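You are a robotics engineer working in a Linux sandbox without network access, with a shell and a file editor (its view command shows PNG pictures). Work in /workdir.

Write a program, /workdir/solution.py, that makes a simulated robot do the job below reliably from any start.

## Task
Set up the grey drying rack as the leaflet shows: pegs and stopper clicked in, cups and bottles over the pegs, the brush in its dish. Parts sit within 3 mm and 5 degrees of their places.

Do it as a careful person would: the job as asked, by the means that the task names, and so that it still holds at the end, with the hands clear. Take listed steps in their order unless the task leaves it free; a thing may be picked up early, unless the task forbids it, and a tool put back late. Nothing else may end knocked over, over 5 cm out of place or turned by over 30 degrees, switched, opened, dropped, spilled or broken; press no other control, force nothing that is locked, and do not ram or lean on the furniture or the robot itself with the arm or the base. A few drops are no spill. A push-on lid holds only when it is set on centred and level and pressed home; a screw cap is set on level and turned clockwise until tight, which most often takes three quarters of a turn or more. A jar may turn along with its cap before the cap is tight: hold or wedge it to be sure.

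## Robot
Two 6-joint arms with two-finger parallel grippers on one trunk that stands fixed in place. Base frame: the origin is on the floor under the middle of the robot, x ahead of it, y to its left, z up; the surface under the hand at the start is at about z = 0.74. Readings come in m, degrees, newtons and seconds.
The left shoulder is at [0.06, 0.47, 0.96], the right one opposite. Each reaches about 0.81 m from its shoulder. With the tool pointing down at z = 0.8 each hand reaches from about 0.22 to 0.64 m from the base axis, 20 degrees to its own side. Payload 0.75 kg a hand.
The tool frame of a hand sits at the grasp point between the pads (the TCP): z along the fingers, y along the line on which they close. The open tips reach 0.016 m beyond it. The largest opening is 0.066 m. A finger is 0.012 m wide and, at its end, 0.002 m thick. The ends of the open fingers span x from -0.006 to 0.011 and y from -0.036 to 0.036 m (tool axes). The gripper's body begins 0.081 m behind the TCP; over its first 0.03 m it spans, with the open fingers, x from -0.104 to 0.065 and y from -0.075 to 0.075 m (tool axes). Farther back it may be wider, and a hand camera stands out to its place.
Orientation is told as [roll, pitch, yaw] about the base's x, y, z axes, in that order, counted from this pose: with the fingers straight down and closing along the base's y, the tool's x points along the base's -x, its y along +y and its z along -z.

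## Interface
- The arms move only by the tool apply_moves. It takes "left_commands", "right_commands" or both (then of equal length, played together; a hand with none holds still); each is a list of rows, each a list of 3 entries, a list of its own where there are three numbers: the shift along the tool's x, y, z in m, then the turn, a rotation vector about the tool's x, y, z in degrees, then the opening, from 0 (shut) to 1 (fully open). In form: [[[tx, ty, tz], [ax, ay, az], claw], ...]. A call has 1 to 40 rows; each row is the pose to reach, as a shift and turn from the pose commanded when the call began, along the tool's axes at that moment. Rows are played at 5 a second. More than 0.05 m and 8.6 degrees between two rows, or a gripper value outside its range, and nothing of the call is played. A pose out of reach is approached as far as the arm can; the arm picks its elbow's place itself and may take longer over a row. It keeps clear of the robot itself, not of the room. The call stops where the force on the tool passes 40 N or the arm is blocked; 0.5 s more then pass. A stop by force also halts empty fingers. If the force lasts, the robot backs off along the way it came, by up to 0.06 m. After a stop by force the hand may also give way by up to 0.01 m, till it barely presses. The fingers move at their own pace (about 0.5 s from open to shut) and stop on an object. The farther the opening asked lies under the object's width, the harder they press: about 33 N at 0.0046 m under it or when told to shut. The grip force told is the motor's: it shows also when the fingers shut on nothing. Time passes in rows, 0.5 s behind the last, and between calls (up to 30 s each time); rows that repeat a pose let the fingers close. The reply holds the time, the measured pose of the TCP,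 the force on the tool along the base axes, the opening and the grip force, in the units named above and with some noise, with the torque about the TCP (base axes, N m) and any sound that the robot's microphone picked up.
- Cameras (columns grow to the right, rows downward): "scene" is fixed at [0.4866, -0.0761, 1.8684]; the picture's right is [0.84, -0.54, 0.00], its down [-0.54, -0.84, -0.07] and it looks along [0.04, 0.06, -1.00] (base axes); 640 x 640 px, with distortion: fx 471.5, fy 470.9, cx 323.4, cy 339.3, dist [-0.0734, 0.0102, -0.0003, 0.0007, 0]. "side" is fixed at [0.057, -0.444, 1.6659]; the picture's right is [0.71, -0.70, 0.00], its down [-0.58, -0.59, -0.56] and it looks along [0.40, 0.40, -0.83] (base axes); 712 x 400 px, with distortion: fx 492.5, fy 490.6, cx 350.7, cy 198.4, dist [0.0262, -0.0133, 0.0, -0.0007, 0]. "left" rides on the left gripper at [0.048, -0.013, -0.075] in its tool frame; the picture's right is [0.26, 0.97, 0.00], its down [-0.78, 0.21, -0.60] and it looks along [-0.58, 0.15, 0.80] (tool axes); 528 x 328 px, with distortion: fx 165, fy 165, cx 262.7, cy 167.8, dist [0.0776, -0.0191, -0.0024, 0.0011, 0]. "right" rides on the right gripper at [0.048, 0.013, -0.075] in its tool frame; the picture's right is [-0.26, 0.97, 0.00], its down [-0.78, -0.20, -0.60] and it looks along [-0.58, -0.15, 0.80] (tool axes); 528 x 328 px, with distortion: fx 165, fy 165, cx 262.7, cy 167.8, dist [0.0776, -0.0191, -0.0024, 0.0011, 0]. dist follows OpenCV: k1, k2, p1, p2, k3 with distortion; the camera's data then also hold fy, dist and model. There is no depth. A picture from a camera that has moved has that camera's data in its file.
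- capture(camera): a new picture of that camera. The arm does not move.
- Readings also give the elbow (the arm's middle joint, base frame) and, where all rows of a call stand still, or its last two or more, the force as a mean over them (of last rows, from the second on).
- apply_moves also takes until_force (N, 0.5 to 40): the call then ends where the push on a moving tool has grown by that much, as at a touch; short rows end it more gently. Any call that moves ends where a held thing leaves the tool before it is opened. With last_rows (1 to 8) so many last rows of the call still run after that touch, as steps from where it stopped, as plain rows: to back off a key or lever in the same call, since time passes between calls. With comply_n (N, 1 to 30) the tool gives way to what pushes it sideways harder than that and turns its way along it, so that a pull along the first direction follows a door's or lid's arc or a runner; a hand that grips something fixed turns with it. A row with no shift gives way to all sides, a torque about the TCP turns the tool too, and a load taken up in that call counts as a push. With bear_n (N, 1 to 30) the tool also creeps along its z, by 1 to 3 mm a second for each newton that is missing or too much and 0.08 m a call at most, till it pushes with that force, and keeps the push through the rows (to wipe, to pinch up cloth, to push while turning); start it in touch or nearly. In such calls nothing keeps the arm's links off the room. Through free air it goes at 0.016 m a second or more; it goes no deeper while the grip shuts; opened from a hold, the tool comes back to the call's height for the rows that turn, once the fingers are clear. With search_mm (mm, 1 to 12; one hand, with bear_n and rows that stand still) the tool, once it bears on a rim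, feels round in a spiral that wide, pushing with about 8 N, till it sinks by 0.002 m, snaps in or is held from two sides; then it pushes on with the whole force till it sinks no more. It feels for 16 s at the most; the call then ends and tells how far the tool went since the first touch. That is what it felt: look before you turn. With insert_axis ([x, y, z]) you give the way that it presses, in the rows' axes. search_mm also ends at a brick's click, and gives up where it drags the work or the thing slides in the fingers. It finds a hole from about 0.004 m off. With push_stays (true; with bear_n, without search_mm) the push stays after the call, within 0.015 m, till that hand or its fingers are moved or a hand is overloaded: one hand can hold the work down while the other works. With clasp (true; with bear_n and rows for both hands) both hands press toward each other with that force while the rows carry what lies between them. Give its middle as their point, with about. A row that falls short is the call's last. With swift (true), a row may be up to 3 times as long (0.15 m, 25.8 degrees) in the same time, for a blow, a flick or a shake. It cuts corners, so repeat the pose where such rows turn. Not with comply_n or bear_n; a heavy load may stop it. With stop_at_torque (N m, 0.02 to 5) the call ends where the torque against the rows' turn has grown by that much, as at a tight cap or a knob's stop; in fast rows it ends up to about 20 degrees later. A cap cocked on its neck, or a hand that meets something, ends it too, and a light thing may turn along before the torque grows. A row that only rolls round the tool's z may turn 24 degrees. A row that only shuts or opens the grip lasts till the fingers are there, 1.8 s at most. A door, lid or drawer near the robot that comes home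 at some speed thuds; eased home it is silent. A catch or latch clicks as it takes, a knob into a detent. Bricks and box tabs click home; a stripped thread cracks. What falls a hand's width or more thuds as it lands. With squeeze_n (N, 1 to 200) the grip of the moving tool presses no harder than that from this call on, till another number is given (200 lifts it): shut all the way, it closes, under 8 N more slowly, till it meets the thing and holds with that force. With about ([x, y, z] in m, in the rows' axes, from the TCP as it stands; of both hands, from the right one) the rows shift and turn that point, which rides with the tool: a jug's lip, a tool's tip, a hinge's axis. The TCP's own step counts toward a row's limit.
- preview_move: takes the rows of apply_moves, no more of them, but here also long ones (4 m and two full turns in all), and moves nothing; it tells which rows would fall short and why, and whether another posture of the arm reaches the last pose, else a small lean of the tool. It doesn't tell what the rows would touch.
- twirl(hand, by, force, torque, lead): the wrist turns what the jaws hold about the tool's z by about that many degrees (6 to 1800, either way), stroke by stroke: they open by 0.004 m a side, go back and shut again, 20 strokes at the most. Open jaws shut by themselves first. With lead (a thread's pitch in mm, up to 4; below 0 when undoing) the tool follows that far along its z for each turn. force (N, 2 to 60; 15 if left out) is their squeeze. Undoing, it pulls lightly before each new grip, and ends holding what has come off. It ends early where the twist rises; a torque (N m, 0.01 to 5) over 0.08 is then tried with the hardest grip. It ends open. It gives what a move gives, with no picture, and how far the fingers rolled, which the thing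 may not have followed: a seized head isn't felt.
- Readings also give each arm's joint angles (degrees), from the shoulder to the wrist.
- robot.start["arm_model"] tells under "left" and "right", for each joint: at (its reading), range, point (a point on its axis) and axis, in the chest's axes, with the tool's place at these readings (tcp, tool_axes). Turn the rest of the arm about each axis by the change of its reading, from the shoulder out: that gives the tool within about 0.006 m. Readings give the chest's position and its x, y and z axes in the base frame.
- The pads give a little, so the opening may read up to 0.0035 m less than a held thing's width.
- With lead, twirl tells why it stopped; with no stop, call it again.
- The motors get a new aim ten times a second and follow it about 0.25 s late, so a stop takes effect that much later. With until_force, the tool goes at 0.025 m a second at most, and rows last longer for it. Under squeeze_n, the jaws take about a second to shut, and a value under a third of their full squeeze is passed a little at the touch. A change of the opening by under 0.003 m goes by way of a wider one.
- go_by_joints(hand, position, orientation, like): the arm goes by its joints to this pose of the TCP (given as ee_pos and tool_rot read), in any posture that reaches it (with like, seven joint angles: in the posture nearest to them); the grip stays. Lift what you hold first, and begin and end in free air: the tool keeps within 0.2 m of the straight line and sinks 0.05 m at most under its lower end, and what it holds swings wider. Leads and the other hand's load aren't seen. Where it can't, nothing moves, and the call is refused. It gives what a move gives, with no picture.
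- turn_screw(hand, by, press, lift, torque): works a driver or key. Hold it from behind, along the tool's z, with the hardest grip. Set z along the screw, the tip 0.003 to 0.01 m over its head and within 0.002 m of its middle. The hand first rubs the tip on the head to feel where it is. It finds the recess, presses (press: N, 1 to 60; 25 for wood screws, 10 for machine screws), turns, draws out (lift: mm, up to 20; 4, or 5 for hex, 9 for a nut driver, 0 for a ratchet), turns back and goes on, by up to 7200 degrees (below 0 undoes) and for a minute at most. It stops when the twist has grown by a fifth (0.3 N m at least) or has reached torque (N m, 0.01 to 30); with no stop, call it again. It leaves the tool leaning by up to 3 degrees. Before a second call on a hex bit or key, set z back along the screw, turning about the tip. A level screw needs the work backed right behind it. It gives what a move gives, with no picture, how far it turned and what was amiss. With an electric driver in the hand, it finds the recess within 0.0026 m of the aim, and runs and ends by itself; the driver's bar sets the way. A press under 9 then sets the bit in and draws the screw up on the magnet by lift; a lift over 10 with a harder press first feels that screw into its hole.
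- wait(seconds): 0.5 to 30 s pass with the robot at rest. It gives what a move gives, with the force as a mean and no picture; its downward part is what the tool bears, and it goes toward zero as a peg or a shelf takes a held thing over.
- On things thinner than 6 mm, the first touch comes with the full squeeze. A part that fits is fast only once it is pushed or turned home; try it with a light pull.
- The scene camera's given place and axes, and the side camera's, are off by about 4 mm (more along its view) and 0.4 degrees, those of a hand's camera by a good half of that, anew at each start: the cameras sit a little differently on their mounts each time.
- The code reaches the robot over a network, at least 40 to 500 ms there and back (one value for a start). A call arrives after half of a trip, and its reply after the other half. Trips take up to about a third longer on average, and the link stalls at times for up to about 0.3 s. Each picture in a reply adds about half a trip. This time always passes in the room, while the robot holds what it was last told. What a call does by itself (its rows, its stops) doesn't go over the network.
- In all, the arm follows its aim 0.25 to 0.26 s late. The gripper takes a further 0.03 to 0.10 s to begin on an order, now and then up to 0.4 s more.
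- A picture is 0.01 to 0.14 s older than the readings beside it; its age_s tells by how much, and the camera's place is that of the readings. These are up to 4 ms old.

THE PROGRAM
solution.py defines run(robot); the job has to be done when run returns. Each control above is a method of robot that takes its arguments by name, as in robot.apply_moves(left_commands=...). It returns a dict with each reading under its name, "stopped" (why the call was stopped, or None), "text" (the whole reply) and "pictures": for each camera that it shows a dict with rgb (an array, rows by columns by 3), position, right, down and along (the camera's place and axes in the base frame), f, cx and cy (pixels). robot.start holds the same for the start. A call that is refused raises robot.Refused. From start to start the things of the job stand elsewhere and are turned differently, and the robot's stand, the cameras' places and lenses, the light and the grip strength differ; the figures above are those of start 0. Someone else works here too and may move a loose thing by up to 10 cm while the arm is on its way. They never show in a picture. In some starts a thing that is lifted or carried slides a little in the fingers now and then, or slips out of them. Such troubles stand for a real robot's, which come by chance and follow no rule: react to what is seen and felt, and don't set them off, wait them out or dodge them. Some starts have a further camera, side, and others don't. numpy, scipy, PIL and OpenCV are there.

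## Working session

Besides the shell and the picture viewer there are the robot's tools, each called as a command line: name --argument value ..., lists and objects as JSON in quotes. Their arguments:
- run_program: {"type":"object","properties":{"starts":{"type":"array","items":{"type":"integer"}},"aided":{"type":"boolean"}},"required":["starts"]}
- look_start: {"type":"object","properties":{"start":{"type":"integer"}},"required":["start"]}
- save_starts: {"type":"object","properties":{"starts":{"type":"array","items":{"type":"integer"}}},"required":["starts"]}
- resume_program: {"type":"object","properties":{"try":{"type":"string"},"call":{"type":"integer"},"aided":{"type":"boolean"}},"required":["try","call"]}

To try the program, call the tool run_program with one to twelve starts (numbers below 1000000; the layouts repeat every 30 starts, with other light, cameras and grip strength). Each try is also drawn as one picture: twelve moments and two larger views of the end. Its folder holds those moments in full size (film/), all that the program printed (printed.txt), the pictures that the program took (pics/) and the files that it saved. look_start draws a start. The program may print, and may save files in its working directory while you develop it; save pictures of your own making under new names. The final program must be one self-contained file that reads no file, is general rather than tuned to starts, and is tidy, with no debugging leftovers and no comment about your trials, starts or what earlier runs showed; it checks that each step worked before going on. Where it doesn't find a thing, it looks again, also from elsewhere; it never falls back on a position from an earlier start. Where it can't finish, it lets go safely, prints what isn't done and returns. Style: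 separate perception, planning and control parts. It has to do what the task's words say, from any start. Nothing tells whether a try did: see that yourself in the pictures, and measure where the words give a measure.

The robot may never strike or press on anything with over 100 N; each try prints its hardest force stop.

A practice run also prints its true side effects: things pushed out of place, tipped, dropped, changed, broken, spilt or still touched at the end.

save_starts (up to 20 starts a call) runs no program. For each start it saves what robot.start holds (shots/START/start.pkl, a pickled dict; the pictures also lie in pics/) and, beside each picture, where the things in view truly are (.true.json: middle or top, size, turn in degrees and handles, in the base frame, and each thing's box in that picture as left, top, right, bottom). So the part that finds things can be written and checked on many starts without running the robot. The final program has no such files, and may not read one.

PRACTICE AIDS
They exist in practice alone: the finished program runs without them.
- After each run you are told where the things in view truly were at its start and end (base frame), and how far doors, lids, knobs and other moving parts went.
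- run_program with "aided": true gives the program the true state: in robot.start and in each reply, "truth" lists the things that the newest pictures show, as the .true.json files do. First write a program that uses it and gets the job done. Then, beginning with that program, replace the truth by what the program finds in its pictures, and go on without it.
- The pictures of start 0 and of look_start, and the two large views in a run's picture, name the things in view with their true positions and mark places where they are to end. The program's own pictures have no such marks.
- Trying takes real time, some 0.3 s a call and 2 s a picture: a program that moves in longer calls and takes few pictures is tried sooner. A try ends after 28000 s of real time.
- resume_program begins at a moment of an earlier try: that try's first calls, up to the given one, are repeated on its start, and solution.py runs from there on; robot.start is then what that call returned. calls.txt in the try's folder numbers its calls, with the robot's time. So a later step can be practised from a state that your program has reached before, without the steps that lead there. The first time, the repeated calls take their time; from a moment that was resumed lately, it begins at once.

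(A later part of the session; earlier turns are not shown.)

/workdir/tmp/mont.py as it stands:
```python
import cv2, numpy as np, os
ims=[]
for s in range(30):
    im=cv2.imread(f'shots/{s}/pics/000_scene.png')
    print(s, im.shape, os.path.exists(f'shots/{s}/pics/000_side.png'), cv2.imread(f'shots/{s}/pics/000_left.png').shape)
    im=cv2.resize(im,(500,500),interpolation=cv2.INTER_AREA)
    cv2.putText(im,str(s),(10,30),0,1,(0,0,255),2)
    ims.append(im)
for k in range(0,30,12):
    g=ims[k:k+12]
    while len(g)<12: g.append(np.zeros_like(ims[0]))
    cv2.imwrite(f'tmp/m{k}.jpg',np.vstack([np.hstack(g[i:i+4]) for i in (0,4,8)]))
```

run_program --starts '[26,27,28,29,30,31,32,33,34,35,36,37]' --aided true

```text
start 26: the program ran to its end; ended at 1005 s after 596 calls; force stops 0; side effects: none; picture: runs/017_start26/film.png
truly, at the start (base frame, m): grey drying rack middle [0.525, 0.024, 0.753], turned -90.0 degrees; yellow espresso cup middle [0.419, -0.33, 0.772], turned -94.0 degrees; blue espresso cup middle [0.414, -0.413, 0.772], turned -94.0 degrees; orange espresso cup middle [0.424, -0.248, 0.772], turned -94.0 degrees; orange espresso cup middle [0.51, -0.253, 0.772], turned -94.0 degrees; yellow espresso cup middle [0.505, -0.336, 0.772], turned -94.0 degrees; blue espresso cup middle [0.5, -0.419, 0.772], turned -94.0 degrees; pink drinking bottle middle [0.623, -0.403, 0.814], turned -94.0 degrees; purple drinking bottle middle [0.63, -0.284, 0.814], turned -94.0 degrees; white brush dish middle [0.634, 0.298, 0.756], turned -88.0 degrees; round pot brush middle [0.623, 0.443, 0.777], turned -88.0 degrees; short white peg middle [0.473, 0.445, 0.766], turned -88.0 degrees; short white peg middle [0.476, 0.367, 0.766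], turned -88.0 degrees; short white peg middle [0.479, 0.289, 0.766], turned -88.0 degrees; short white peg middle [0.545, 0.448, 0.766], turned -88.0 degrees; short white peg middle [0.548, 0.37, 0.766], turned -88.0 degrees
truly, at the end (base frame, m): grey drying rack middle [0.386, 0.001, 0.753], turned -86.0 degrees; yellow espresso cup middle [0.377, 0.121, 0.782], turned -83.0 degrees; blue espresso cup middle [0.382, 0.04, 0.782], turned -45.0 degrees; orange espresso cup middle [0.387, -0.042, 0.782], turned -72.0 degrees; orange espresso cup middle [0.294, 0.116, 0.782], turned -66.0 degrees; yellow espresso cup middle [0.299, 0.034, 0.782], turned -75.0 degrees; blue espresso cup middle [0.304, -0.047, 0.782], turned -40.0 degrees; pink drinking bottle middle [0.461, 0.12, 0.824], turned -13.0 degrees; purple drinking bottle middle [0.467, 0.021, 0.824], turned -62.0 degrees; white brush dish middle [0.468, -0.109, 0.766], turned -155.0 degrees; round pot brush middle [0.468, -0.109, 0.791], turned -171.0 degrees; short white peg middle [0.386, -0.042, 0.777], turned -142.0 degrees; short white peg middle [0.305, -0.048, 0.776], turned -139.0 degrees; short white peg middle [0.381, 0.039, 0.776], turned -118.0 degrees; short white peg middle [0.3, 0.034, 0.776], turned -149.0 degrees; short white peg middle [0.376, 0.121, 0.776], turned -124.0 degrees

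start 27: the program ran to its end; ended at 1170 s after 662 calls; force stops 0; side effects: none; picture: runs/017_start27/film.png
truly, at the start (base frame, m): grey drying rack middle [0.563, 0.016, 0.753], turned -92.0 degrees; yellow espresso cup middle [0.424, -0.341, 0.772], turned -87.0 degrees; blue espresso cup middle [0.428, -0.423, 0.772], turned -87.0 degrees; orange espresso cup middle [0.419, -0.258, 0.772], turned -87.0 degrees; orange espresso cup middle [0.505, -0.253, 0.772], turned -87.0 degrees; yellow espresso cup middle [0.51, -0.336, 0.772], turned -87.0 degrees; blue espresso cup middle [0.514, -0.419, 0.772], turned -87.0 degrees; pink drinking bottle middle [0.635, -0.39, 0.814], turned -87.0 degrees; purple drinking bottle middle [0.628, -0.27, 0.814], turned -87.0 degrees; white brush dish middle [0.59, 0.257, 0.756], turned -90.0 degrees; round pot brush middle [0.585, 0.402, 0.777], turned -90.0 degrees; short white peg middle [0.435, 0.41, 0.766], turned -90.0 degrees; short white peg middle [0.435, 0.332, 0.766], turned -90.0 degrees; short white peg middle [0.435, 0.254, 0.766], turned -90.0 degrees; short white peg middle [0.507, 0.41, 0.766], turned -90.0 degrees; short white peg middle [0.507, 0.332, 0.766], turned -90.0 degrees
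truly, at the end (base frame, m): grey drying rack middle [0.386, 0.004, 0.753], turned -86.0 degrees; yellow espresso cup middle [0.376, 0.124, 0.782], turned -90.0 degrees; blue espresso cup middle [0.382, 0.043, 0.782], turned -37.0 degrees; orange espresso cup middle [0.387, -0.04, 0.782], turned -65.0 degrees; orange espresso cup middle [0.293, 0.118, 0.782], turned -75.0 degrees; yellow espresso cup middle [0.299, 0.036, 0.782], turned -69.0 degrees; blue espresso cup middle [0.303, -0.046, 0.782], turned -34.0 degrees; pink drinking bottle middle [0.461, 0.124, 0.824], turned -23.0 degrees; purple drinking bottle middle [0.467, 0.025, 0.824], turned -56.0 degrees; white brush dish middle [0.469, -0.105, 0.766], turned -153.0 degrees; round pot brush middle [0.47, -0.103, 0.791], turned -169.0 degrees; short white peg middle [0.305, -0.045, 0.777], turned -146.0 degrees; short white peg middle [0.381, 0.042, 0.776], turned -125.0 degrees; short white peg middle [0.387, -0.039, 0.777], turned -125.0 degrees; short white peg middle [0.293, 0.119, 0.777], turned -139.0 degrees; short white peg middle [0.375, 0.124, 0.777], turned -119.0 degrees

start 28: the program ran to its end; ended at 1140 s after 722 calls; force stops 0; side effects: none; picture: runs/017_start28/film.png
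truly, at the start (base frame, m): grey drying rack middle [0.578, 0.005, 0.753], turned -90.0 degrees; yellow espresso cup middle [0.43, -0.307, 0.772], turned -91.0 degrees; blue espresso cup middle [0.429, -0.39, 0.772], turned -91.0 degrees; orange espresso cup middle [0.431, -0.224, 0.772], turned -91.0 degrees; orange espresso cup middle [0.517, -0.225, 0.772], turned -91.0 degrees; yellow espresso cup middle [0.516, -0.308, 0.772], turned -91.0 degrees; blue espresso cup middle [0.515, -0.391, 0.772], turned -91.0 degrees; pink drinking bottle middle [0.637, -0.37, 0.814], turned -91.0 degrees; purple drinking bottle middle [0.639, -0.25, 0.814], turned -91.0 degrees; white brush dish middle [0.59, 0.257, 0.756], turned -90.0 degrees; round pot brush middle [0.585, 0.402, 0.777], turned -90.0 degrees; short white peg middle [0.435, 0.41, 0.766], turned -90.0 degrees; short white peg middle [0.435, 0.332, 0.766], turned -90.0 degrees; short white peg middle [0.435, 0.254, 0.766], turned -90.0 degrees; short white peg middle [0.507, 0.41, 0.766], turned -90.0 degrees; short white peg middle [0.507, 0.332, 0.766], turned -90.0 degrees
truly, at the end (base frame, m): grey drying rack middle [0.387, 0.006, 0.753], turned -87.0 degrees; yellow espresso cup middle [0.301, 0.038, 0.782], turned 74.0 degrees; blue espresso cup middle [0.383, 0.043, 0.782], turned -44.0 degrees; orange espresso cup middle [0.388, -0.038, 0.782], turned -71.0 degrees; orange espresso cup middle [0.297, 0.121, 0.782], turned -52.0 degrees; yellow espresso cup middle [0.379, 0.126, 0.782], turned -77.0 degrees; blue espresso cup middle [0.306, -0.043, 0.782], turned -39.0 degrees; pink drinking bottle middle [0.463, 0.124, 0.824], turned -25.0 degrees; purple drinking bottle middle [0.469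, 0.026, 0.824], turned -60.0 degrees; white brush dish middle [0.469, -0.104, 0.766], turned -162.0 degrees; round pot brush middle [0.471, -0.104, 0.791], turned -172.0 degrees; short white peg middle [0.306, -0.042, 0.776], turned -122.0 degrees; short white peg middle [0.388, -0.038, 0.776], turned -126.0 degrees; short white peg middle [0.383, 0.044, 0.776], turned -114.0 degrees; short white peg middle [0.302, 0.039, 0.776], turned -150.0 degrees; short white peg middle [0.297, 0.121, 0.776], turned -127.0 degrees
Trying again, because the short peg is not in the hand.
Trying again, because the yellow cup is not in the hand.

start 29: the program ran to its end; ended at 721 s after 453 calls; force stops 0; side effects: none; picture: runs/017_start29/film.png
truly, at the start (base frame, m): grey drying rack middle [0.529, 0.01, 0.753], turned -85.0 degrees; yellow espresso cup middle [0.44, -0.325, 0.772], turned -92.0 degrees; blue espresso cup middle [0.437, -0.408, 0.772], turned -92.0 degrees; orange espresso cup middle [0.443, -0.242, 0.772], turned -92.0 degrees; orange espresso cup middle [0.529, -0.245, 0.772], turned -92.0 degrees; yellow espresso cup middle [0.526, -0.328, 0.772], turned -92.0 degrees; blue espresso cup middle [0.523, -0.411, 0.772], turned -92.0 degrees; pink drinking bottle middle [0.646, -0.392, 0.814], turned -92.0 degrees; purple drinking bottle middle [0.65, -0.272, 0.814], turned -92.0 degrees; white brush dish middle [0.583, 0.274, 0.756], turned -93.0 degrees; round pot brush middle [0.584, 0.419, 0.777], turned -93.0 degrees; short white peg middle [0.435, 0.433, 0.766], turned -93.0 degrees; short white peg middle [0.431, 0.356, 0.766], turned -93.0 degrees; short white peg middle [0.428, 0.278, 0.766], turned -93.0 degrees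; short white peg middle [0.507, 0.43, 0.766], turned -93.0 degrees; short white peg middle [0.503, 0.352, 0.766], turned -93.0 degrees
truly, at the end (base frame, m): grey drying rack middle [0.387, 0.001, 0.753], turned -85.0 degrees; yellow espresso cup middle [0.44, -0.325, 0.772], turned -92.0 degrees; blue espresso cup middle [0.437, -0.408, 0.772], turned -92.0 degrees; orange espresso cup middle [0.443, -0.242, 0.772], turned -92.0 degrees; orange espresso cup middle [0.529, -0.245, 0.772], turned -92.0 degrees; yellow espresso cup middle [0.526, -0.328, 0.772], turned -92.0 degrees; blue espresso cup middle [0.523, -0.411, 0.772], turned -92.0 degrees; pink drinking bottle middle [0.646, -0.392, 0.814], turned -92.0 degrees; purple drinking bottle middle [0.65, -0.272, 0.814], turned -92.0 degrees; white brush dish middle [0.308, -0.29, 0.752], turned -163.0 degrees; round pot brush middle [0.308, -0.389, 0.773], turned 164.0 degrees; short white peg middle [0.382, 0.04, 0.777], turned -140.0 degrees; short white peg middle [0.307, -0.049, 0.776], turned -141.0 degrees; short white peg middle [0.388, -0.043, 0.776], turned -124.0 degrees; short white peg middle [0.294, 0.114, 0.776], turned -138.0 degrees; short white peg middle [0.375, 0.121, 0.776], turned -127.0 degrees
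Trying again, because the tall peg is not in the hand.
Trying again, because the stopper is not where it was.
Trying again, because the stopper is not in the hand.
Trying again, because there is no way to move the stopper.
Trying again, because there is no way to move the stopper.
Trying again, because there is no way to move the stopper.
Stopped, because the stopper is not where it was.
Not done: stopper, dish, yellow cup, blue cup, orange cup, orange cup, yellow cup, blue cup, brush, pink bottle, purple bottle

start 30: the program ran to its end; ended at 1168 s after 732 calls; force stops 2, the hardest at 40 N; side effects: none; picture: runs/017_start30/film.png
truly, at the start (base frame, m): grey drying rack middle [0.534, 0.021, 0.753], turned -90.0 degrees; yellow espresso cup middle [0.463, -0.351, 0.772], turned -88.0 degrees; blue espresso cup middle [0.467, -0.434, 0.772], turned -88.0 degrees; orange espresso cup middle [0.46, -0.268, 0.772], turned -88.0 degrees; orange espresso cup middle [0.546, -0.265, 0.772], turned -88.0 degrees; yellow espresso cup middle [0.549, -0.348, 0.772], turned -88.0 degrees; blue espresso cup middle [0.553, -0.43, 0.772], turned -88.0 degrees; pink drinking bottle middle [0.674, -0.403, 0.814], turned -88.0 degrees; purple drinking bottle middle [0.669, -0.283, 0.814], turned -88.0 degrees; white brush dish middle [0.588, 0.265, 0.756], turned -92.0 degrees; round pot brush middle [0.588, 0.41, 0.777], turned -92.0 degrees; short white peg middle [0.438, 0.422, 0.766], turned -92.0 degrees; short white peg middle [0.436, 0.344, 0.766], turned -92.0 degrees; short white peg middle [0.433, 0.267, 0.766], turned -92.0 degrees; short white peg middle [0.51, 0.42, 0.766], turned -92.0 degrees; short white peg middle [0.508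, 0.342, 0.766], turned -92.0 degrees
truly, at the end (base frame, m): grey drying rack middle [0.393, 0.008, 0.753], turned -85.0 degrees; yellow espresso cup middle [0.381, 0.127, 0.782], turned -88.0 degrees; blue espresso cup middle [0.388, 0.045, 0.782], turned -35.0 degrees; orange espresso cup middle [0.395, -0.037, 0.782], turned -62.0 degrees; orange espresso cup middle [0.299, 0.12, 0.782], turned -73.0 degrees; yellow espresso cup middle [0.306, 0.038, 0.782], turned -68.0 degrees; blue espresso cup middle [0.312, -0.044, 0.782], turned -33.0 degrees; pink drinking bottle middle [0.674, -0.403, 0.814], turned -88.0 degrees; purple drinking bottle middle [0.669, -0.283, 0.814], turned -88.0 degrees; white brush dish middle [0.478, -0.101, 0.766], turned -18.0 degrees; round pot brush middle [0.541, -0.273, 0.777], turned 169.0 degrees; short white peg middle [0.388, 0.046, 0.776], turned -137.0 degrees; short white peg middle [0.313, -0.043, 0.776], turned -138.0 degrees; short white peg middle [0.394, -0.036, 0.776], turned -119.0 degrees; short white peg middle [0.299, 0.12, 0.776], turned -137.0 degrees; short white peg middle [0.381, 0.127, 0.776], turned -122.0 degrees
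Trying again, because the dish is not in the hand.
Trying again, because the brush is not in the hand.
Trying again, because the brush does not go down.
Trying again, because the brush does not go down.
Trying again, because the brush does not go down.
Trying again, because the brush does not go down.
Stopped, because the brush does not go down.
Not done: brush, pink bottle, purple bottle

start 31: the program ran to its end; ended at 1153 s after 680 calls; force stops 0; side effects: none; picture: runs/017_start31/film.png
truly, at the start (base frame, m): grey drying rack middle [0.555, 0.016, 0.753], turned -94.0 degrees; yellow espresso cup middle [0.46, -0.353, 0.772], turned -91.0 degrees; blue espresso cup middle [0.458, -0.436, 0.772], turned -91.0 degrees; orange espresso cup middle [0.462, -0.27, 0.772], turned -91.0 degrees; orange espresso cup middle [0.548, -0.272, 0.772], turned -91.0 degrees; yellow espresso cup middle [0.546, -0.355, 0.772], turned -91.0 degrees; blue espresso cup middle [0.544, -0.438, 0.772], turned -91.0 degrees; pink drinking bottle middle [0.667, -0.417, 0.814], turned -91.0 degrees; purple drinking bottle middle [0.669, -0.297, 0.814], turned -91.0 degrees; white brush dish middle [0.64, 0.301, 0.756], turned -88.0 degrees; round pot brush middle [0.63, 0.446, 0.777], turned -88.0 degrees; short white peg middle [0.48, 0.449, 0.766], turned -88.0 degrees; short white peg middle [0.483, 0.371, 0.766], turned -88.0 degrees; short white peg middle [0.485, 0.293, 0.766], turned -88.0 degrees; short white peg middle [0.552, 0.451, 0.766], turned -88.0 degrees; short white peg middle [0.555, 0.373, 0.766], turned -88.0 degrees
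truly, at the end (base frame, m): grey drying rack middle [0.379, 0.001, 0.753], turned -86.0 degrees; yellow espresso cup middle [0.369, 0.12, 0.782], turned -90.0 degrees; blue espresso cup middle [0.374, 0.038, 0.782], turned -38.0 degrees; orange espresso cup middle [0.38, -0.043, 0.782], turned -65.0 degrees; orange espresso cup middle [0.287, 0.115, 0.782], turned -74.0 degrees; yellow espresso cup middle [0.292, 0.033, 0.782], turned -69.0 degrees; blue espresso cup middle [0.298, -0.049, 0.782], turned -35.0 degrees; pink drinking bottle middle [0.452, 0.121, 0.824], turned -112.0 degrees; purple drinking bottle middle [0.46, 0.022, 0.824], turned -56.0 degrees; white brush dish middle [0.463, -0.109, 0.766], turned -154.0 degrees; round pot brush middle [0.462, -0.108, 0.791], turned -171.0 degrees; short white peg middle [0.38, -0.043, 0.777], turned -144.0 degrees; short white peg middle [0.298, -0.049, 0.776], turned -135.0 degrees; short white peg middle [0.374, 0.039, 0.776], turned -117.0 degrees; short white peg middle [0.293, 0.033, 0.776], turned -98.0 degrees; short white peg middle [0.369, 0.12, 0.776], turned -126.0 degrees
Trying again, because the short peg is not in the hand.
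Trying again, because the pink bottle is not in the hand.

start 32: the program ran to its end; ended at 1257 s after 667 calls; force stops 0; side effects: none; picture: runs/017_start32/film.png
truly, at the start (base frame, m): grey drying rack middle [0.531, 0.006, 0.753], turned -91.0 degrees; yellow espresso cup middle [0.42, -0.316, 0.772], turned -87.0 degrees; blue espresso cup middle [0.425, -0.399, 0.772], turned -87.0 degrees; orange espresso cup middle [0.415, -0.233, 0.772], turned -87.0 degrees; orange espresso cup middle [0.501, -0.228, 0.772], turned -87.0 degrees; yellow espresso cup middle [0.506, -0.311, 0.772], turned -87.0 degrees; blue espresso cup middle [0.511, -0.394, 0.772], turned -87.0 degrees; pink drinking bottle middle [0.631, -0.364, 0.814], turned -87.0 degrees; purple drinking bottle middle [0.624, -0.244, 0.814], turned -87.0 degrees; white brush dish middle [0.593, 0.257, 0.756], turned -86.0 degrees; round pot brush middle [0.578, 0.401, 0.777], turned -86.0 degrees; short white peg middle [0.427, 0.398, 0.766], turned -86.0 degrees; short white peg middle [0.433, 0.32, 0.766], turned -86.0 degrees; short white peg middle [0.439, 0.242, 0.766], turned -86.0 degrees; short white peg middle [0.499, 0.403, 0.766], turned -86.0 degrees; short white peg middle [0.505, 0.325, 0.766], turned -86.0 degrees
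truly, at the end (base frame, m): grey drying rack middle [0.386, 0.004, 0.753], turned -86.0 degrees; yellow espresso cup middle [0.376, 0.125, 0.782], turned -93.0 degrees; blue espresso cup middle [0.382, 0.042, 0.782], turned -40.0 degrees; orange espresso cup middle [0.387, -0.04, 0.782], turned -68.0 degrees; orange espresso cup middle [0.294, 0.118, 0.782], turned -77.0 degrees; yellow espresso cup middle [0.3, 0.037, 0.782], turned -61.0 degrees; blue espresso cup middle [0.305, -0.045, 0.782], turned -36.0 degrees; pink drinking bottle middle [0.46, 0.124, 0.824], turned -26.0 degrees; purple drinking bottle middle [0.467, 0.024, 0.824], turned -58.0 degrees; white brush dish middle [0.469, -0.105, 0.766], turned -155.0 degrees; round pot brush middle [0.47, -0.106, 0.791], turned -164.0 degrees; short white peg middle [0.387, -0.04, 0.776], turned -136.0 degrees; short white peg middle [0.305, -0.045, 0.777], turned -126.0 degrees; short white peg middle [0.382, 0.042, 0.776], turned -109.0 degrees; short white peg middle [0.3, 0.037, 0.777], turned -140.0 degrees; short white peg middle [0.376, 0.124, 0.776], turned -119.0 degrees
Trying again, because the short peg is not in the hand.
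Trying again, because the dish is not in the hand.
Trying again, because the yellow cup is not in the hand.
Trying again, because the pink bottle is not in the hand.

start 33: the program ran to its end; ended at 1068 s after 630 calls; force stops 0; side effects: none; picture: runs/017_start33/film.png
truly, at the start (base frame, m): grey drying rack middle [0.533, 0.004, 0.753], turned -88.0 degrees; yellow espresso cup middle [0.421, -0.313, 0.772], turned -92.0 degrees; blue espresso cup middle [0.418, -0.395, 0.772], turned -92.0 degrees; orange espresso cup middle [0.424, -0.23, 0.772], turned -92.0 degrees; orange espresso cup middle [0.51, -0.233, 0.772], turned -92.0 degrees; yellow espresso cup middle [0.507, -0.316, 0.772], turned -92.0 degrees; blue espresso cup middle [0.503, -0.399, 0.772], turned -92.0 degrees; pink drinking bottle middle [0.626, -0.381, 0.814], turned -92.0 degrees; purple drinking bottle middle [0.631, -0.261, 0.814], turned -92.0 degrees; white brush dish middle [0.612, 0.301, 0.756], turned -93.0 degrees; round pot brush middle [0.614, 0.446, 0.777], turned -93.0 degrees; short white peg middle [0.465, 0.461, 0.766], turned -93.0 degrees; short white peg middle [0.461, 0.384, 0.766], turned -93.0 degrees; short white peg middle [0.457, 0.306, 0.766], turned -93.0 degrees; short white peg middle [0.537, 0.458, 0.766], turned -93.0 degrees; short white peg middle [0.533, 0.38, 0.766], turned -93.0 degrees
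truly, at the end (base frame, m): grey drying rack middle [0.371, 0.0, 0.753], turned -86.0 degrees; yellow espresso cup middle [0.36, 0.119, 0.782], turned -82.0 degrees; blue espresso cup middle [0.365, 0.039, 0.782], turned -45.0 degrees; orange espresso cup middle [0.372, -0.044, 0.782], turned -72.0 degrees; orange espresso cup middle [0.278, 0.114, 0.782], turned -80.0 degrees; yellow espresso cup middle [0.283, 0.032, 0.782], turned -75.0 degrees; blue espresso cup middle [0.29, -0.05, 0.782], turned -39.0 degrees; pink drinking bottle middle [0.444, 0.12, 0.824], turned -28.0 degrees; purple drinking bottle middle [0.451, 0.021, 0.824], turned -60.0 degrees; white brush dish middle [0.453, -0.11, 0.766], turned -159.0 degrees; round pot brush middle [0.455, -0.109, 0.791], turned -121.0 degrees; short white peg middle [0.366, 0.038, 0.776], turned -146.0 degrees; short white peg middle [0.29, -0.049, 0.776], turned -146.0 degrees; short white peg middle [0.372, -0.044, 0.776], turned -139.0 degrees; short white peg middle [0.279, 0.115, 0.777], turned -149.0 degrees; short white peg middle [0.361, 0.12, 0.776], turned -131.0 degrees
Trying again, because the orange cup is not in the hand.
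Trying again, because the brush is not in the hand.

start 34: the program ran to its end; ended at 1262 s after 696 calls; force stops 0; side effects: none; picture: runs/017_start34/film.png
truly, at the start (base frame, m): grey drying rack middle [0.568, 0.017, 0.753], turned -86.0 degrees; yellow espresso cup middle [0.432, -0.34, 0.772], turned -95.0 degrees; blue espresso cup middle [0.425, -0.423, 0.772], turned -95.0 degrees; orange espresso cup middle [0.439, -0.258, 0.772], turned -95.0 degrees; orange espresso cup middle [0.525, -0.265, 0.772], turned -95.0 degrees; yellow espresso cup middle [0.518, -0.348, 0.772], turned -95.0 degrees; blue espresso cup middle [0.51, -0.43, 0.772], turned -95.0 degrees; pink drinking bottle middle [0.634, -0.418, 0.814], turned -95.0 degrees; purple drinking bottle middle [0.644, -0.298, 0.814], turned -95.0 degrees; white brush dish middle [0.594, 0.299, 0.756], turned -86.0 degrees; round pot brush middle [0.579, 0.444, 0.777], turned -86.0 degrees; short white peg middle [0.429, 0.442, 0.766], turned -86.0 degrees; short white peg middle [0.434, 0.364, 0.766], turned -86.0 degrees; short white peg middle [0.44, 0.286, 0.766], turned -86.0 degrees; short white peg middle [0.501, 0.446, 0.766], turned -86.0 degrees; short white peg middle [0.506, 0.369, 0.766], turned -86.0 degrees
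truly, at the end (base frame, m): grey drying rack middle [0.391, 0.009, 0.753], turned -86.0 degrees; yellow espresso cup middle [0.379, 0.128, 0.782], turned -82.0 degrees; blue espresso cup middle [0.386, 0.047, 0.782], turned -45.0 degrees; orange espresso cup middle [0.391, -0.035, 0.782], turned -71.0 degrees; orange espresso cup middle [0.297, 0.122, 0.782], turned -80.0 degrees; yellow espresso cup middle [0.303, 0.041, 0.782], turned -75.0 degrees; blue espresso cup middle [0.31, -0.042, 0.782], turned -40.0 degrees; pink drinking bottle middle [0.463, 0.129, 0.824], turned -74.0 degrees; purple drinking bottle middle [0.47, 0.03, 0.824], turned 50.0 degrees; white brush dish middle [0.474, -0.099, 0.766], turned -154.0 degrees; round pot brush middle [0.475, -0.101, 0.791], turned 178.0 degrees; short white peg middle [0.31, -0.041, 0.776], turned -134.0 degrees; short white peg middle [0.386, 0.047, 0.776], turned -116.0 degrees; short white peg middle [0.303, 0.041, 0.777], turned -138.0 degrees; short white peg middle [0.38, 0.129, 0.776], turned -133.0 degrees; short white peg middle [0.298, 0.123, 0.776], turned -122.0 degrees
Trying again, because the tall peg is not in the hand.
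Trying again, because the stopper is not in the hand.
Trying again, because the purple bottle is not in the hand.

start 35: the program ran to its end; ended at 1379 s after 833 calls; force stops 0; side effects: none; picture: runs/017_start35/film.png
truly, at the start (base frame, m): grey drying rack middle [0.531, 0.005, 0.753], turned -87.0 degrees; yellow espresso cup middle [0.472, -0.348, 0.772], turned -93.0 degrees; blue espresso cup middle [0.467, -0.431, 0.772], turned -93.0 degrees; orange espresso cup middle [0.476, -0.265, 0.772], turned -93.0 degrees; orange espresso cup middle [0.562, -0.27, 0.772], turned -93.0 degrees; yellow espresso cup middle [0.558, -0.353, 0.772], turned -93.0 degrees; blue espresso cup middle [0.553, -0.436, 0.772], turned -93.0 degrees; pink drinking bottle middle [0.676, -0.419, 0.814], turned -93.0 degrees; purple drinking bottle middle [0.683, -0.299, 0.814], turned -93.0 degrees; white brush dish middle [0.584, 0.301, 0.756], turned -93.0 degrees; round pot brush middle [0.588, 0.446, 0.777], turned -93.0 degrees; short white peg middle [0.438, 0.463, 0.766], turned -93.0 degrees; short white peg middle [0.434, 0.385, 0.766], turned -93.0 degrees; short white peg middle [0.429, 0.307, 0.766], turned -93.0 degrees; short white peg middle [0.51, 0.459, 0.766], turned -93.0 degrees; short white peg middle [0.506, 0.381, 0.766], turned -93.0 degrees
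truly, at the end (base frame, m): grey drying rack middle [0.393, 0.008, 0.753], turned -86.0 degrees; yellow espresso cup middle [0.381, 0.127, 0.782], turned -78.0 degrees; blue espresso cup middle [0.387, 0.045, 0.782], turned 17.0 degrees; orange espresso cup middle [0.394, -0.036, 0.782], turned -67.0 degrees; orange espresso cup middle [0.299, 0.12, 0.782], turned -77.0 degrees; yellow espresso cup middle [0.306, 0.039, 0.782], turned -75.0 degrees; blue espresso cup middle [0.312, -0.043, 0.782], turned -38.0 degrees; pink drinking bottle middle [0.465, 0.128, 0.824], turned 101.0 degrees; purple drinking bottle middle [0.473, 0.029, 0.824], turned -56.0 degrees; white brush dish middle [0.477, -0.101, 0.766], turned -158.0 degrees; round pot brush middle [0.479, -0.1, 0.791], turned -176.0 degrees; short white peg middle [0.388, 0.045, 0.776], turned -149.0 degrees; short white peg middle [0.312, -0.042, 0.777], turned -141.0 degrees; short white peg middle [0.394, -0.036, 0.776], turned -122.0 degrees; short white peg middle [0.3, 0.121, 0.776], turned -141.0 degrees; short white peg middle [0.382, 0.127, 0.776], turned -129.0 degrees
Trying again, because the left arm has stopped (stopped in row 3 (left hand): the held thing left the tool; the commanded pose is now the measured one).
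Trying again, because the short peg is not in the hand.
Trying again, because the tall peg is not in the hand.
Trying again, because the blue cup is not in the hand.
Trying again, because the pink bottle is not in the hand.

start 36: the program ran to its end; ended at 1002 s after 610 calls; force stops 0; side effects: none; picture: runs/017_start36/film.png
truly, at the start (base frame, m): grey drying rack middle [0.525, 0.012, 0.753], turned -95.0 degrees; yellow espresso cup middle [0.43, -0.313, 0.772], turned -90.0 degrees; blue espresso cup middle [0.431, -0.396, 0.772], turned -90.0 degrees; orange espresso cup middle [0.429, -0.23, 0.772], turned -90.0 degrees; orange espresso cup middle [0.515, -0.23, 0.772], turned -90.0 degrees; yellow espresso cup middle [0.516, -0.313, 0.772], turned -90.0 degrees; blue espresso cup middle [0.517, -0.396, 0.772], turned -90.0 degrees; pink drinking bottle middle [0.638, -0.372, 0.814], turned -90.0 degrees; purple drinking bottle middle [0.637, -0.252, 0.814], turned -90.0 degrees; white brush dish middle [0.59, 0.257, 0.756], turned -90.0 degrees; round pot brush middle [0.585, 0.402, 0.777], turned -90.0 degrees; short white peg middle [0.435, 0.41, 0.766], turned -90.0 degrees; short white peg middle [0.435, 0.332, 0.766], turned -90.0 degrees; short white peg middle [0.435, 0.254, 0.766], turned -90.0 degrees; short white peg middle [0.507, 0.41, 0.766], turned -90.0 degrees; short white peg middle [0.507, 0.332, 0.766], turned -90.0 degrees
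truly, at the end (base frame, m): grey drying rack middle [0.389, 0.004, 0.753], turned -86.0 degrees; yellow espresso cup middle [0.379, 0.124, 0.782], turned -81.0 degrees; blue espresso cup middle [0.385, 0.042, 0.782], turned -43.0 degrees; orange espresso cup middle [0.391, -0.04, 0.782], turned -70.0 degrees; orange espresso cup middle [0.297, 0.117, 0.782], turned -80.0 degrees; yellow espresso cup middle [0.303, 0.037, 0.782], turned -75.0 degrees; blue espresso cup middle [0.307, -0.046, 0.782], turned -39.0 degrees; pink drinking bottle middle [0.463, 0.124, 0.824], turned -24.0 degrees; purple drinking bottle middle [0.469, 0.023, 0.824], turned -60.0 degrees; white brush dish middle [0.471, -0.106, 0.766], turned 115.0 degrees; round pot brush middle [0.472, -0.105, 0.791], turned -171.0 degrees; short white peg middle [0.385, 0.042, 0.776], turned -130.0 degrees; short white peg middle [0.308, -0.045, 0.776], turned -137.0 degrees; short white peg middle [0.39, -0.04, 0.776], turned -117.0 degrees; short white peg middle [0.297, 0.118, 0.776], turned -138.0 degrees; short white peg middle [0.379, 0.124, 0.776], turned -124.0 degrees
Trying again, because the dish is not where it was.

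start 37: the program ran to its end; ended at 1032 s after 608 calls; force stops 0; side effects: none; picture: runs/017_start37/film.png
truly, at the start (base frame, m): grey drying rack middle [0.573, 0.0, 0.753], turned -88.0 degrees; yellow espresso cup middle [0.437, -0.326, 0.772], turned -88.0 degrees; blue espresso cup middle [0.44, -0.409, 0.772], turned -88.0 degrees; orange espresso cup middle [0.433, -0.243, 0.772], turned -88.0 degrees; orange espresso cup middle [0.519, -0.24, 0.772], turned -88.0 degrees; yellow espresso cup middle [0.523, -0.323, 0.772], turned -88.0 degrees; blue espresso cup middle [0.526, -0.406, 0.772], turned -88.0 degrees; pink drinking bottle middle [0.647, -0.378, 0.814], turned -88.0 degrees; purple drinking bottle middle [0.642, -0.258, 0.814], turned -88.0 degrees; white brush dish middle [0.62, 0.286, 0.756], turned -90.0 degrees; round pot brush middle [0.614, 0.431, 0.777], turned -90.0 degrees; short white peg middle [0.464, 0.438, 0.766], turned -90.0 degrees; short white peg middle [0.464, 0.36, 0.766], turned -90.0 degrees; short white peg middle [0.465, 0.282, 0.766], turned -90.0 degrees; short white peg middle [0.536, 0.439, 0.766], turned -90.0 degrees; short white peg middle [0.536, 0.361, 0.766], turned -90.0 degrees
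truly, at the end (base frame, m): grey drying rack middle [0.397, 0.007, 0.753], turned -86.0 degrees; yellow espresso cup middle [0.387, 0.127, 0.782], turned -77.0 degrees; blue espresso cup middle [0.392, 0.045, 0.782], turned -39.0 degrees; orange espresso cup middle [0.398, -0.037, 0.782], turned -67.0 degrees; orange espresso cup middle [0.305, 0.122, 0.782], turned -77.0 degrees; yellow espresso cup middle [0.31, 0.039, 0.782], turned -70.0 degrees; blue espresso cup middle [0.315, -0.043, 0.782], turned -35.0 degrees; pink drinking bottle middle [0.47, 0.128, 0.824], turned -55.0 degrees; purple drinking bottle middle [0.478, 0.028, 0.824], turned -57.0 degrees; white brush dish middle [0.48, -0.102, 0.766], turned -157.0 degrees; round pot brush middle [0.48, -0.102, 0.791], turned -174.0 degrees; short white peg middle [0.392, 0.045, 0.776], turned -131.0 degrees; short white peg middle [0.398, -0.036, 0.776], turned -131.0 degrees; short white peg middle [0.316, -0.042, 0.776], turned -134.0 degrees; short white peg middle [0.305, 0.121, 0.776], turned -143.0 degrees; short white peg middle [0.386, 0.127, 0.776], turned -120.0 degrees
Trying again, because the brush is not where it was.
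```

```bash
cd /workdir; for s in 26 27 28 31 32 33 34 35 36 37; do grep -hE "TRUTH checked" runs/017_start$s/log.txt | cut -d'|' -f2; done; python tmp/bias.py 017 | head -5;  python tmp/bias.py 017 | tail -10; for s in 29 30; do echo == $s; grep -E "TROUBLE|FAULT|CARRY|PLAN|RESULT" runs/017_start$s/log.txt | tail -24 | cut -c1-210; done
```

```text
 yel[ 1.  -0.1] blu[0.9 0.8] ora[0.7 0.6] ora[-0.1  0.2] yel[-0.3  0.1] blu[-0.5  0.9] pin[ 0.8 -1.4] pur[ 0.5 -0.6] whi[ 0.3 -0.4] rou[ 0.3 -0.4]
 yel[ 0.9 -0.2] blu[1.2 0.6] ora[ 0.4 -0.6] ora[-0.3 -0.4] yel[-0.1 -0.6] blu[-1.8 -0.7] pin[ 1.7 -1.2] pur[ 0.7 -0.4] whi[ 0.6 -0.2] rou[1.8 1.7]
 yel[-0.4 -1.3] blu[-0.2 -0.8] ora[0.3 0. ] ora[ 0.2 -0.3] yel[0.3 0.3] blu[ 0.2 -0.5] pin[ 0.1 -1.3] pur[0.7 0.5] whi[0.6 0.7] rou[2.6 0.6]
 yel[ 0.2 -0.4] blu[-0.3 -0.6] ora[0.2 0.2] ora[0.1 0.1] yel[-0.4 -0. ] blu[ 0.  -0.3] pin[-0.9 -0. ] pur[0.4 0.7] whi[ 1.6 -0.2] rou[0.7 0.8]
 yel[-0.2  1.2] blu[ 0.5 -0. ] ora[ 0.3 -0.2] ora[-0.5 -0.6] yel[0.3 0.2] blu[0.1 0. ] pin[-0.5 -0.2] pur[ 0.2 -0.4] whi[1.  0.7] rou[ 1.9 -0.3]
 yel[-1.  -0.8] blu[-1.1  1. ] ora[ 0.5 -0.3] ora[-1.1 -0.5] yel[-1.4 -0.7] blu[ 0.3 -1. ] pin[-1.1 -0.2] pur[-0.5  0.5] whi[ 0.1 -0.3] rou[2.1 0.5]
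 yel[-0.8 -0.6] blu[0.4 0.1] ora[-0.4 -0.1] ora[-1.  -0.8] yel[-0.8 -0. ] blu[ 0.3 -1.3] pin[-0.9 -0.6] pur[-1.   0.1] whi[0.8 1.2] rou[ 1.6 -0.9]
 yel[-0.9 -0.2] blu[-0.8 -0.4] ora[0.3 0.3] ora[-1.2 -1.2] yel[-0.1 -0.5] blu[-0.  -0.7] pin[-1.  -0.3] pur[-0.2  0.4] whi[1.3 0.5] rou[3.4 1.3]
 yel[0.1 0.3] blu[0.6 0. ] ora[ 1.2 -0.2] ora[-0.2 -1.3] yel[0.5 0.5] blu[-1.  -0.6] pin[-0.1 -0.3] pur[-0.8 -1.5] whi[-0.3 -0.3] rou[0.8 0.6]
 yel[ 0.7 -0. ] blu[-0.  -0.2] ora[ 0.3 -0.4] ora[0.5 0.7] yel[-0.2 -0.5] blu[-0.9 -0.6] pin[-0.4  0.2] pur[ 0.6 -0.1] whi[0.6 0.1] rou[0.6 0.1]
10
truth
 mean x [-0.04  0.12  0.38 -0.36 -0.22 -0.33  1.58 -0.23  0.06] 
 mean y [-0.21  0.05 -0.07 -0.41 -0.12 -0.48  0.4  -0.53 -0.08] 
 sd x   [0.71 0.7  0.38 0.55 0.53 0.67 0.94 0.85 0.61] 
truth-placed
 mean x [-0.1   0.24  0.4  -0.18  0.01 -0.24  1.37  0.24  0.18] 
 mean y [-0.34 -0.15 -0.06 -0.36 -0.13 -0.22  0.26 -0.19 -0.11] 
 sd x   [0.44 0.3  0.24 0.44 0.27 0.42 0.5  0.28 0.38] 
 sd y   [0.54 0.25 0.26 0.3  0.58 0.4  0.39 0.36 0.47]
truth-check
 mean x [ 0.12  0.17  0.28 -0.52 -0.3  -0.32  1.39  0.38  0.2 ] 
 mean y [-0.2  -0.17 -0.16 -0.15 -0.01 -0.21  0.42 -0.22 -0.19] 
 sd x   [0.46 0.35 0.21 0.32 0.32 0.39 0.44 0.48 0.41] 
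 sd y   [0.52 0.23 0.24 0.34 0.58 0.43 0.39 0.37 0.44]
== 29
 243  375.9 PLAN short peg [506.1 429.8 744. ] left 20 -5 -57 cost 0.0
 268  409.9 PLAN tall peg [652.  345.7 744. ] left 20 18 -48 cost 0.5
 292  447.5 PLAN tall peg [655.2 423.4 744. ] left 20 -4 -41 cost 0.0
 305  468.0 FAULT ('tall peg', 1, 'mid') [627.9 383.1 789.7] lean 1 to -28
 310  476.8 FAULT truth [('short white peg', [0.382, 0.04, 0.777], 2)]
 311  481.4 TROUBLE the tall peg is not in the hand
 316  488.0 PLAN tall peg [624.7 382.3 744. ] left 20 -9 -41 cost 0.0
 343  528.2 PLAN stopper [580.  346.8 744. ] left 25 -13 -65 cost 0.4
 345  532.5 TROUBLE the stopper is not where it was
 349  538.1 PLAN stopper [596.6 273.1 744. ] left 25 -20 -65 cost 0.3
 355  549.5 CARRY stopper [594.7 282.  757.4] lean 95 to -73 left 110 0 0 [499.9 432.4 758.7] lean 90 cost 1.4
 375  577.4 CARRY stopper [500.8 423.5 758.2] lean 94 to -6 left 65 0 -15 [654.8 423.5 750.8] lean 21 cost 3.9
 395  606.3 PLAN stopper [654.8 423.5 747.7] left 25 -4 -65 cost 0.3
 404  621.3 FAULT ('stopper', 0, 'mid') [514.6 187.2 873.9] lean 1 to -36
 409  629.5 FAULT truth [('short white peg', [0.382, 0.04, 0.777], 2)]
 410  635.8 TROUBLE the stopper is not in the hand
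 415  644.0 PLAN stopper [557.  165.2 740. ] left 30 -47 -35 cost 1.5
 421  657.9 TROUBLE there is no way to move the stopper
 425  664.0 PLAN stopper [556.7 166.3 740. ] left 25 -61 -80 cost 0.6
 431  675.6 TROUBLE there is no way to move the stopper
 435  684.5 PLAN stopper [556.6 165.8 740. ] left 25 -1 -50 cost 3.2
 441  697.3 TROUBLE there is no way to move the stopper
 445  703.4 PLAN stopper [556.7 166.4 740. ] left 30 -91 -95 cost 1.1
 450  714.2 TROUBLE the stopper is not where it was
== 30
 484  772.0 PLAN orange cup [ 459.7 -268.3  744. ] right 20 27 52 cost 0.0
 500  795.9 RESULT orange cup [ 0.1 -0.7 -0.1] lean 0.2
 501  795.9 PLAN orange cup [ 545.3 -265.4  744. ] right 25 53 68 cost 0.6
 516  821.0 RESULT orange cup [-0.2 -0.1 -0.2] lean 0.0
 517  821.0 PLAN yellow cup [ 548.3 -347.7  744. ] right 15 44 64 cost 0.7
 532  848.1 RESULT yellow cup [ 0.4 -0.4  0. ] lean 0.1
 533  848.1 PLAN blue cup [ 551.2 -430.1  744. ] right 20 5 59 cost 0.0
 553  879.8 RESULT blue cup [ 0.1 -1.3 -0.1] lean 0.1
 554  879.8 PLAN brush [ 313.3 -388.2  740. ] right 15 18 41 cost 0.0
 563  896.2 FAULT ('brush', 0, 'tumble') [ 310.  -191.4  775.5] lean 54 to -41
 568  904.1 FAULT truth [('white brush dish', [0.478, -0.101, 0.766], 180), ('round pot brush', [0.389, -0.196, 0.761], 101), ('short white peg', [0.388, 0.046, 0.776], 1), ('short white peg', [0.313, -0.043, 0
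 569  908.8 TROUBLE the brush is not in the hand
 574  915.7 PLAN brush [ 391.3 -199.2  744. ] right 20 39 41 cost 0.0
 580  925.7 CARRY brush [ 362.6 -178.6  766.9] lean 101 to -34 right 75 0 0 [ 542.7 -275.3  750.4] lean 18 cost 8.2
 594  953.5 PLAN brush [ 542.7 -275.3  743.5] right 20 22 41 cost 0.0
 611  978.1 TROUBLE the brush does not go down
 621  993.7 PLAN brush [ 539. -274.  744.] right 20 52 71 cost 0.0
 638 1020.2 TROUBLE the brush does not go down
 648 1036.4 PLAN brush [ 537.8 -275.6  744. ] right 20 -8 11 cost 0.0
 667 1065.4 TROUBLE the brush does not go down
 679 1083.0 PLAN brush [ 537.9 -275.3  744. ] right 20 82 101 cost 0.0
 696 1108.9 TROUBLE the brush does not go down
 706 1126.4 PLAN brush [ 539.8 -274.   744. ] right 20 -38 -19 cost 0.0
 723 1152.3 TROUBLE the brush does not go down
```

```bash
cd /workdir; grep -nE -A22 "PLAN brush" runs/017_start35/log.txt | tail -52 | cut -c1-170; cat dev/mont.py
```

```text
50-  97  166.2 at grasp [0.3 0.7 0.7] [ 0.  -0.   0.2]
51-  98  167.4 gap 30.8 expected 31.5 [1.  0.5 1.2] [ 0.1 -0.1  0.4]
52- 101  175.0 held [-0.2 -0.1 -0.4] [ 0.4  0.5 -0. ] 0.93 110 gap 30.8
53- 102  177.0 set down [-0.  -0.9  1.5] [0.1 0.5 0.2] [0.2, 0.3, 3.5]
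54- 103  178.3 released [ 1.2 -1.   1.2] [-0.   0.   0.3]
55: 105  180.1 PLAN brush [290.  70. 740.] right 15 67 18 cost 0.0
56- 108  190.9 take brush [-0.7 -2.4 -1.9] [-0. -0. -0.] 0.83 94
57- 110  193.6 take brush [0.2 0.3 0.1] [-0.  0.  0.] 0.84 122
58- 111  194.8 at grasp [-1.2  0.1 -0. ] [-0.1 -0.   0.1]
59- 112  196.6 gap 30.4 expected 31.5 [0.  1.6 0.6] [ 0.4 -0.1  0.4]
60- 115  203.3 held [0.8 0.  0.7] [-0.4  0.6 -0. ] 0.85 97 gap 30.4
61- 117  206.4 set down [-0.1  0.8  1.5] [ 0.2 -0.1 -0.1] [1.8, 2.1, 2.5]
62- 118  207.6 released [-0.5  0.8  1.3] [0.2 0.  0. ]
63- 120  209.2 CHECKPOINT 120 step 0
64- 125  220.7 rack seen [-1.4  0.3 -0.8] [-0.  -0.1  0.1] 0.90 197
65- 128  224.9 pinched [ 0.4 -0.6 -0.5] [ 0.  -0.1 -0.1] [6.5, -8.9, -0.7] 3.8
66- 129  229.5 draw [31.8 11.2 -1.2] [ 0.  -0.6  3.3] [16.4, -13.9, -7.6] 3.8
67- 130  232.2 draw [ 4.2  1.6 -1.1] [-0.  -0.3  4.1] [15.3, -13.3, -7.2] 3.8
68- 136  242.0 rack located [(array([528.5,   1. , 753.5]), 4.8, 0.14), (array([394.6,   6.4, 753.7]), 4.8, 0.8)]
69- 137  242.0 PLAN short peg [428.1 307.2 744. ] left 15 -24 -57 cost 0.0
70- 139  246.9 take short peg [ 3.7 -0.  -0.9] [ 0.  0. -0.] 0.99 84
71- 142  251.2 take short peg [-0.2  0.4 -0.1] [0. 0. 0.] 0.95 114
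72- 143  252.5 at grasp [ 0.3 -0.6 -0.1] [ 0.1 -0.1  0.1]
73- 144  253.7 gap 16.3 expected 17.2 [ 0.7 -0.9  0.3] [ 0.1 -0.2 -0.1]
74- 147  259.5 held [0.  0.4 0.2] [0.1 0.2 0. ] 0.93 64 gap 16.3
75- 147  259.5 rack seen [-0.9  0.6 -0.8] [ 0.  -0.  -0.2] 0.94 187
76- 149  261.0 held [ 0.  -0.  -0.1] [0.2 0.1 0. ] 0.96 65 gap 16.3
77- 149  261.0 rack seen [-0.3  0.  -0.6] [ 0. -0. -0.] 0.94 174
--
394: 632 1007.3 PLAN brush [ 310.6 -391.6  740. ] right 15 17 41 cost 0.0
395- 634 1012.4 take brush [-0.1  3.2 -0.4] [0. 0. 0.] 0.81 90
396- 637 1016.2 take brush [ 0.1 -0.1 -0.3] [ 0.  0. -0.] 0.78 111
397- 638 1017.5 at grasp [ 0.7  0.2 -0.4] [-0.2 -0.2  0.4]
398- 639 1019.2 gap 30.4 expected 31.5 [ 1.1  0.4 -0.2] [-0.2 -0.2  0.5]
399- 642 1024.5 held [-0.4 -0.2  0.8] [-0.1  0.1 -0. ] 0.87 94 gap 30.4
400- 642 1024.5 rack seen [1.4 0.3 0.2] [-0.   0.   0.1] 0.97 312
401- 644 1026.7 held [ 0.6  0.4 -0.4] [ 0.1 -0.1  0. ] 0.91 77 gap 30.4
402- 644 1026.7 rack seen [ 0.3 -0.   0.1] [-0.   0.  -0.1] 0.95 251
403- 647 1030.3 set down [0.3 0.1 0.1] [-0.1  0.   0.5] [14.2, 12.5, -5.2]
404- 648 1031.5 released [ 0.1 -0.1  0.3] [-0.   0.1  0.5]
405- 650 1033.2 rack seen [-0.4  0.2  0.1] [-0.   0.  -0.1] 0.99 232
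406- 650 1033.2 inspect brush [1.  0.3 0. ] [-0. -0.  0.] 0.82 | free [ 1.7  0.6 -0. ] [ 0.2 -0.7  0. ] 0.82
407- 650 1033.2 RESULT brush [1.1 0.3 0. ] lean 0.0
408- 650 1033.2 CHECKPOINT 650 step 17
409- 651 1033.2 PLAN pink bottle [ 681.2 -421.   744. ] right 55 35 56 cost 4.3
410- 653 1039.1 take pink bottle [-2.7  1.3  0.5] [-0. -0. -0.] 0.99 144
411- 656 1044.2 take pink bottle [ 0.4  0.4 -0.3] [-0.  0. -0.] 1.00 174
412- 657 1045.5 at grasp [-0.4  0.9 -0.3] [-0.   0.1  0.3]
413- 658 1046.7 gap 54.7 expected 56.5 [ 0.5  0.3 -0.1] [-0.1  0.1  0. ]
414- 661 1055.3 FAULT ('pink bottle', 0, 'mid') [ 558.7 -127.4  907. ] lean 1 to 26
415- 662 1056.5    reply apply_moves None ['heard: thud']
416- 666 1065.1 FAULT truth [('pink drinking bottle', [0.58, -0.169, 0.768], 90), ('short white peg', [0.312, -0.042, 0.777], 2)]
import sys,cv2,numpy as np
# usage: mont.py out cols scale files...
out,cols,sc=sys.argv[1],int(sys.argv[2]),float(sys.argv[3]); fs=sys.argv[4:]
ims=[]
for f in fs:
    im=cv2.imread(f)
    if f.endswith(('left.png','right.png')): im=im[::-1,::-1].copy()
    im=cv2.resize(im,None,fx=sc,fy=sc,interpolation=cv2.INTER_CUBIC if sc>1 else cv2.INTER_AREA)
    cv2.putText(im,f.split('/')[-1][:-4],(5,18),0,0.6,(0,0,255),2); ims.append(im)
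H=max(i.shape[0] for i in ims);W=max(i.shape[1] for i in ims)
ims=[cv2.copyMakeBorder(i,0,H-i.shape[0],0,W-i.shape[1],cv2.BORDER_CONSTANT) for i in ims]
while len(ims)%cols: ims.append(np.zeros_like(ims[0]))
cv2.imwrite(out,np.vstack([np.hstack(ims[i:i+cols]) for i in range(0,len(ims),cols)]))
```

```bash
cd /workdir; grep -E "brush \[|RESULT dish|TRUTH" runs/017_start35/log.txt | tail -8 | cut -c1-250; ls runs/017_start35/shots | grep -E "^06(44|50)|^08" | tr '\n' ' '; python dev/mont.py tmp/v.png 2 1 runs/017_start35/shots/0644_held.jpg runs/017_start35/shots/0644_rack.jpg runs/017_start35/shots/0650_rack.jpg runs/017_start35/shots/0650_result.jpg
```

```text
 634 1012.4 take brush [-0.1  3.2 -0.4] [0. 0. 0.] 0.81 90
 637 1016.2 take brush [ 0.1 -0.1 -0.3] [ 0.  0. -0.] 0.78 111
 650 1033.2 inspect brush [1.  0.3 0. ] [-0. -0.  0.] 0.82 | free [ 1.7  0.6 -0. ] [ 0.2 -0.7  0. ] 0.82
 650 1033.2 RESULT brush [1.1 0.3 0. ] lean 0.0
 808 1311.4 TRUTH assembled rack [393.6   7.7] 4.2 | yel[-0.9 -0.2] blu[-0.8 -0.4] ora[0.3 0.3] ora[-1.2 -1.2] yel[-0.1 -0.5] blu[-0.  -0.7] pin[-1.  -0.3] pur[-0.2  0.4] whi[1.3 0.5] rou[3.4 1.3]
 825 1354.3 inspect brush [0.3 0.2 0. ] [ 0.  0. -0.] 0.93 | free [-0.4  0.1  1.5] [ 0.8 -0.8  0. ] 0.89
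 825 1354.3 RESULT brush [1.4 0.4 0. ] lean 0.0
 833 1378.3 TRUTH checked rack [393.6   7.7] 4.2 | yel[-0.9 -0.2] blu[-0.8 -0.4] ora[0.3 0.3] ora[-1.2 -1.2] yel[-0.1 -0.5] blu[-0.  -0.7] pin[-1.  -0.3] pur[-0.2  0.4] whi[1.3 0.5] rou[3.4 1.3]
0644_held.jpg 0644_rack.jpg 0650_rack.jpg 0650_result.jpg 0806_rack.jpg 0806_result.jpg 0810_rack.jpg 0810_result.jpg 0813_rack.jpg 0813_result.jpg 0815_rack.jpg 0815_result.jpg 0818_rack.jpg 0818_result.jpg 0821_rack.jpg 0821_result.jpg 0823_rack.jpg 0823_result.jpg 0825_rack.jpg 0825_result.jpg 0828_rack.jpg 0828_result.jpg 0831_rack.jpg 0831_result.jpg 
```

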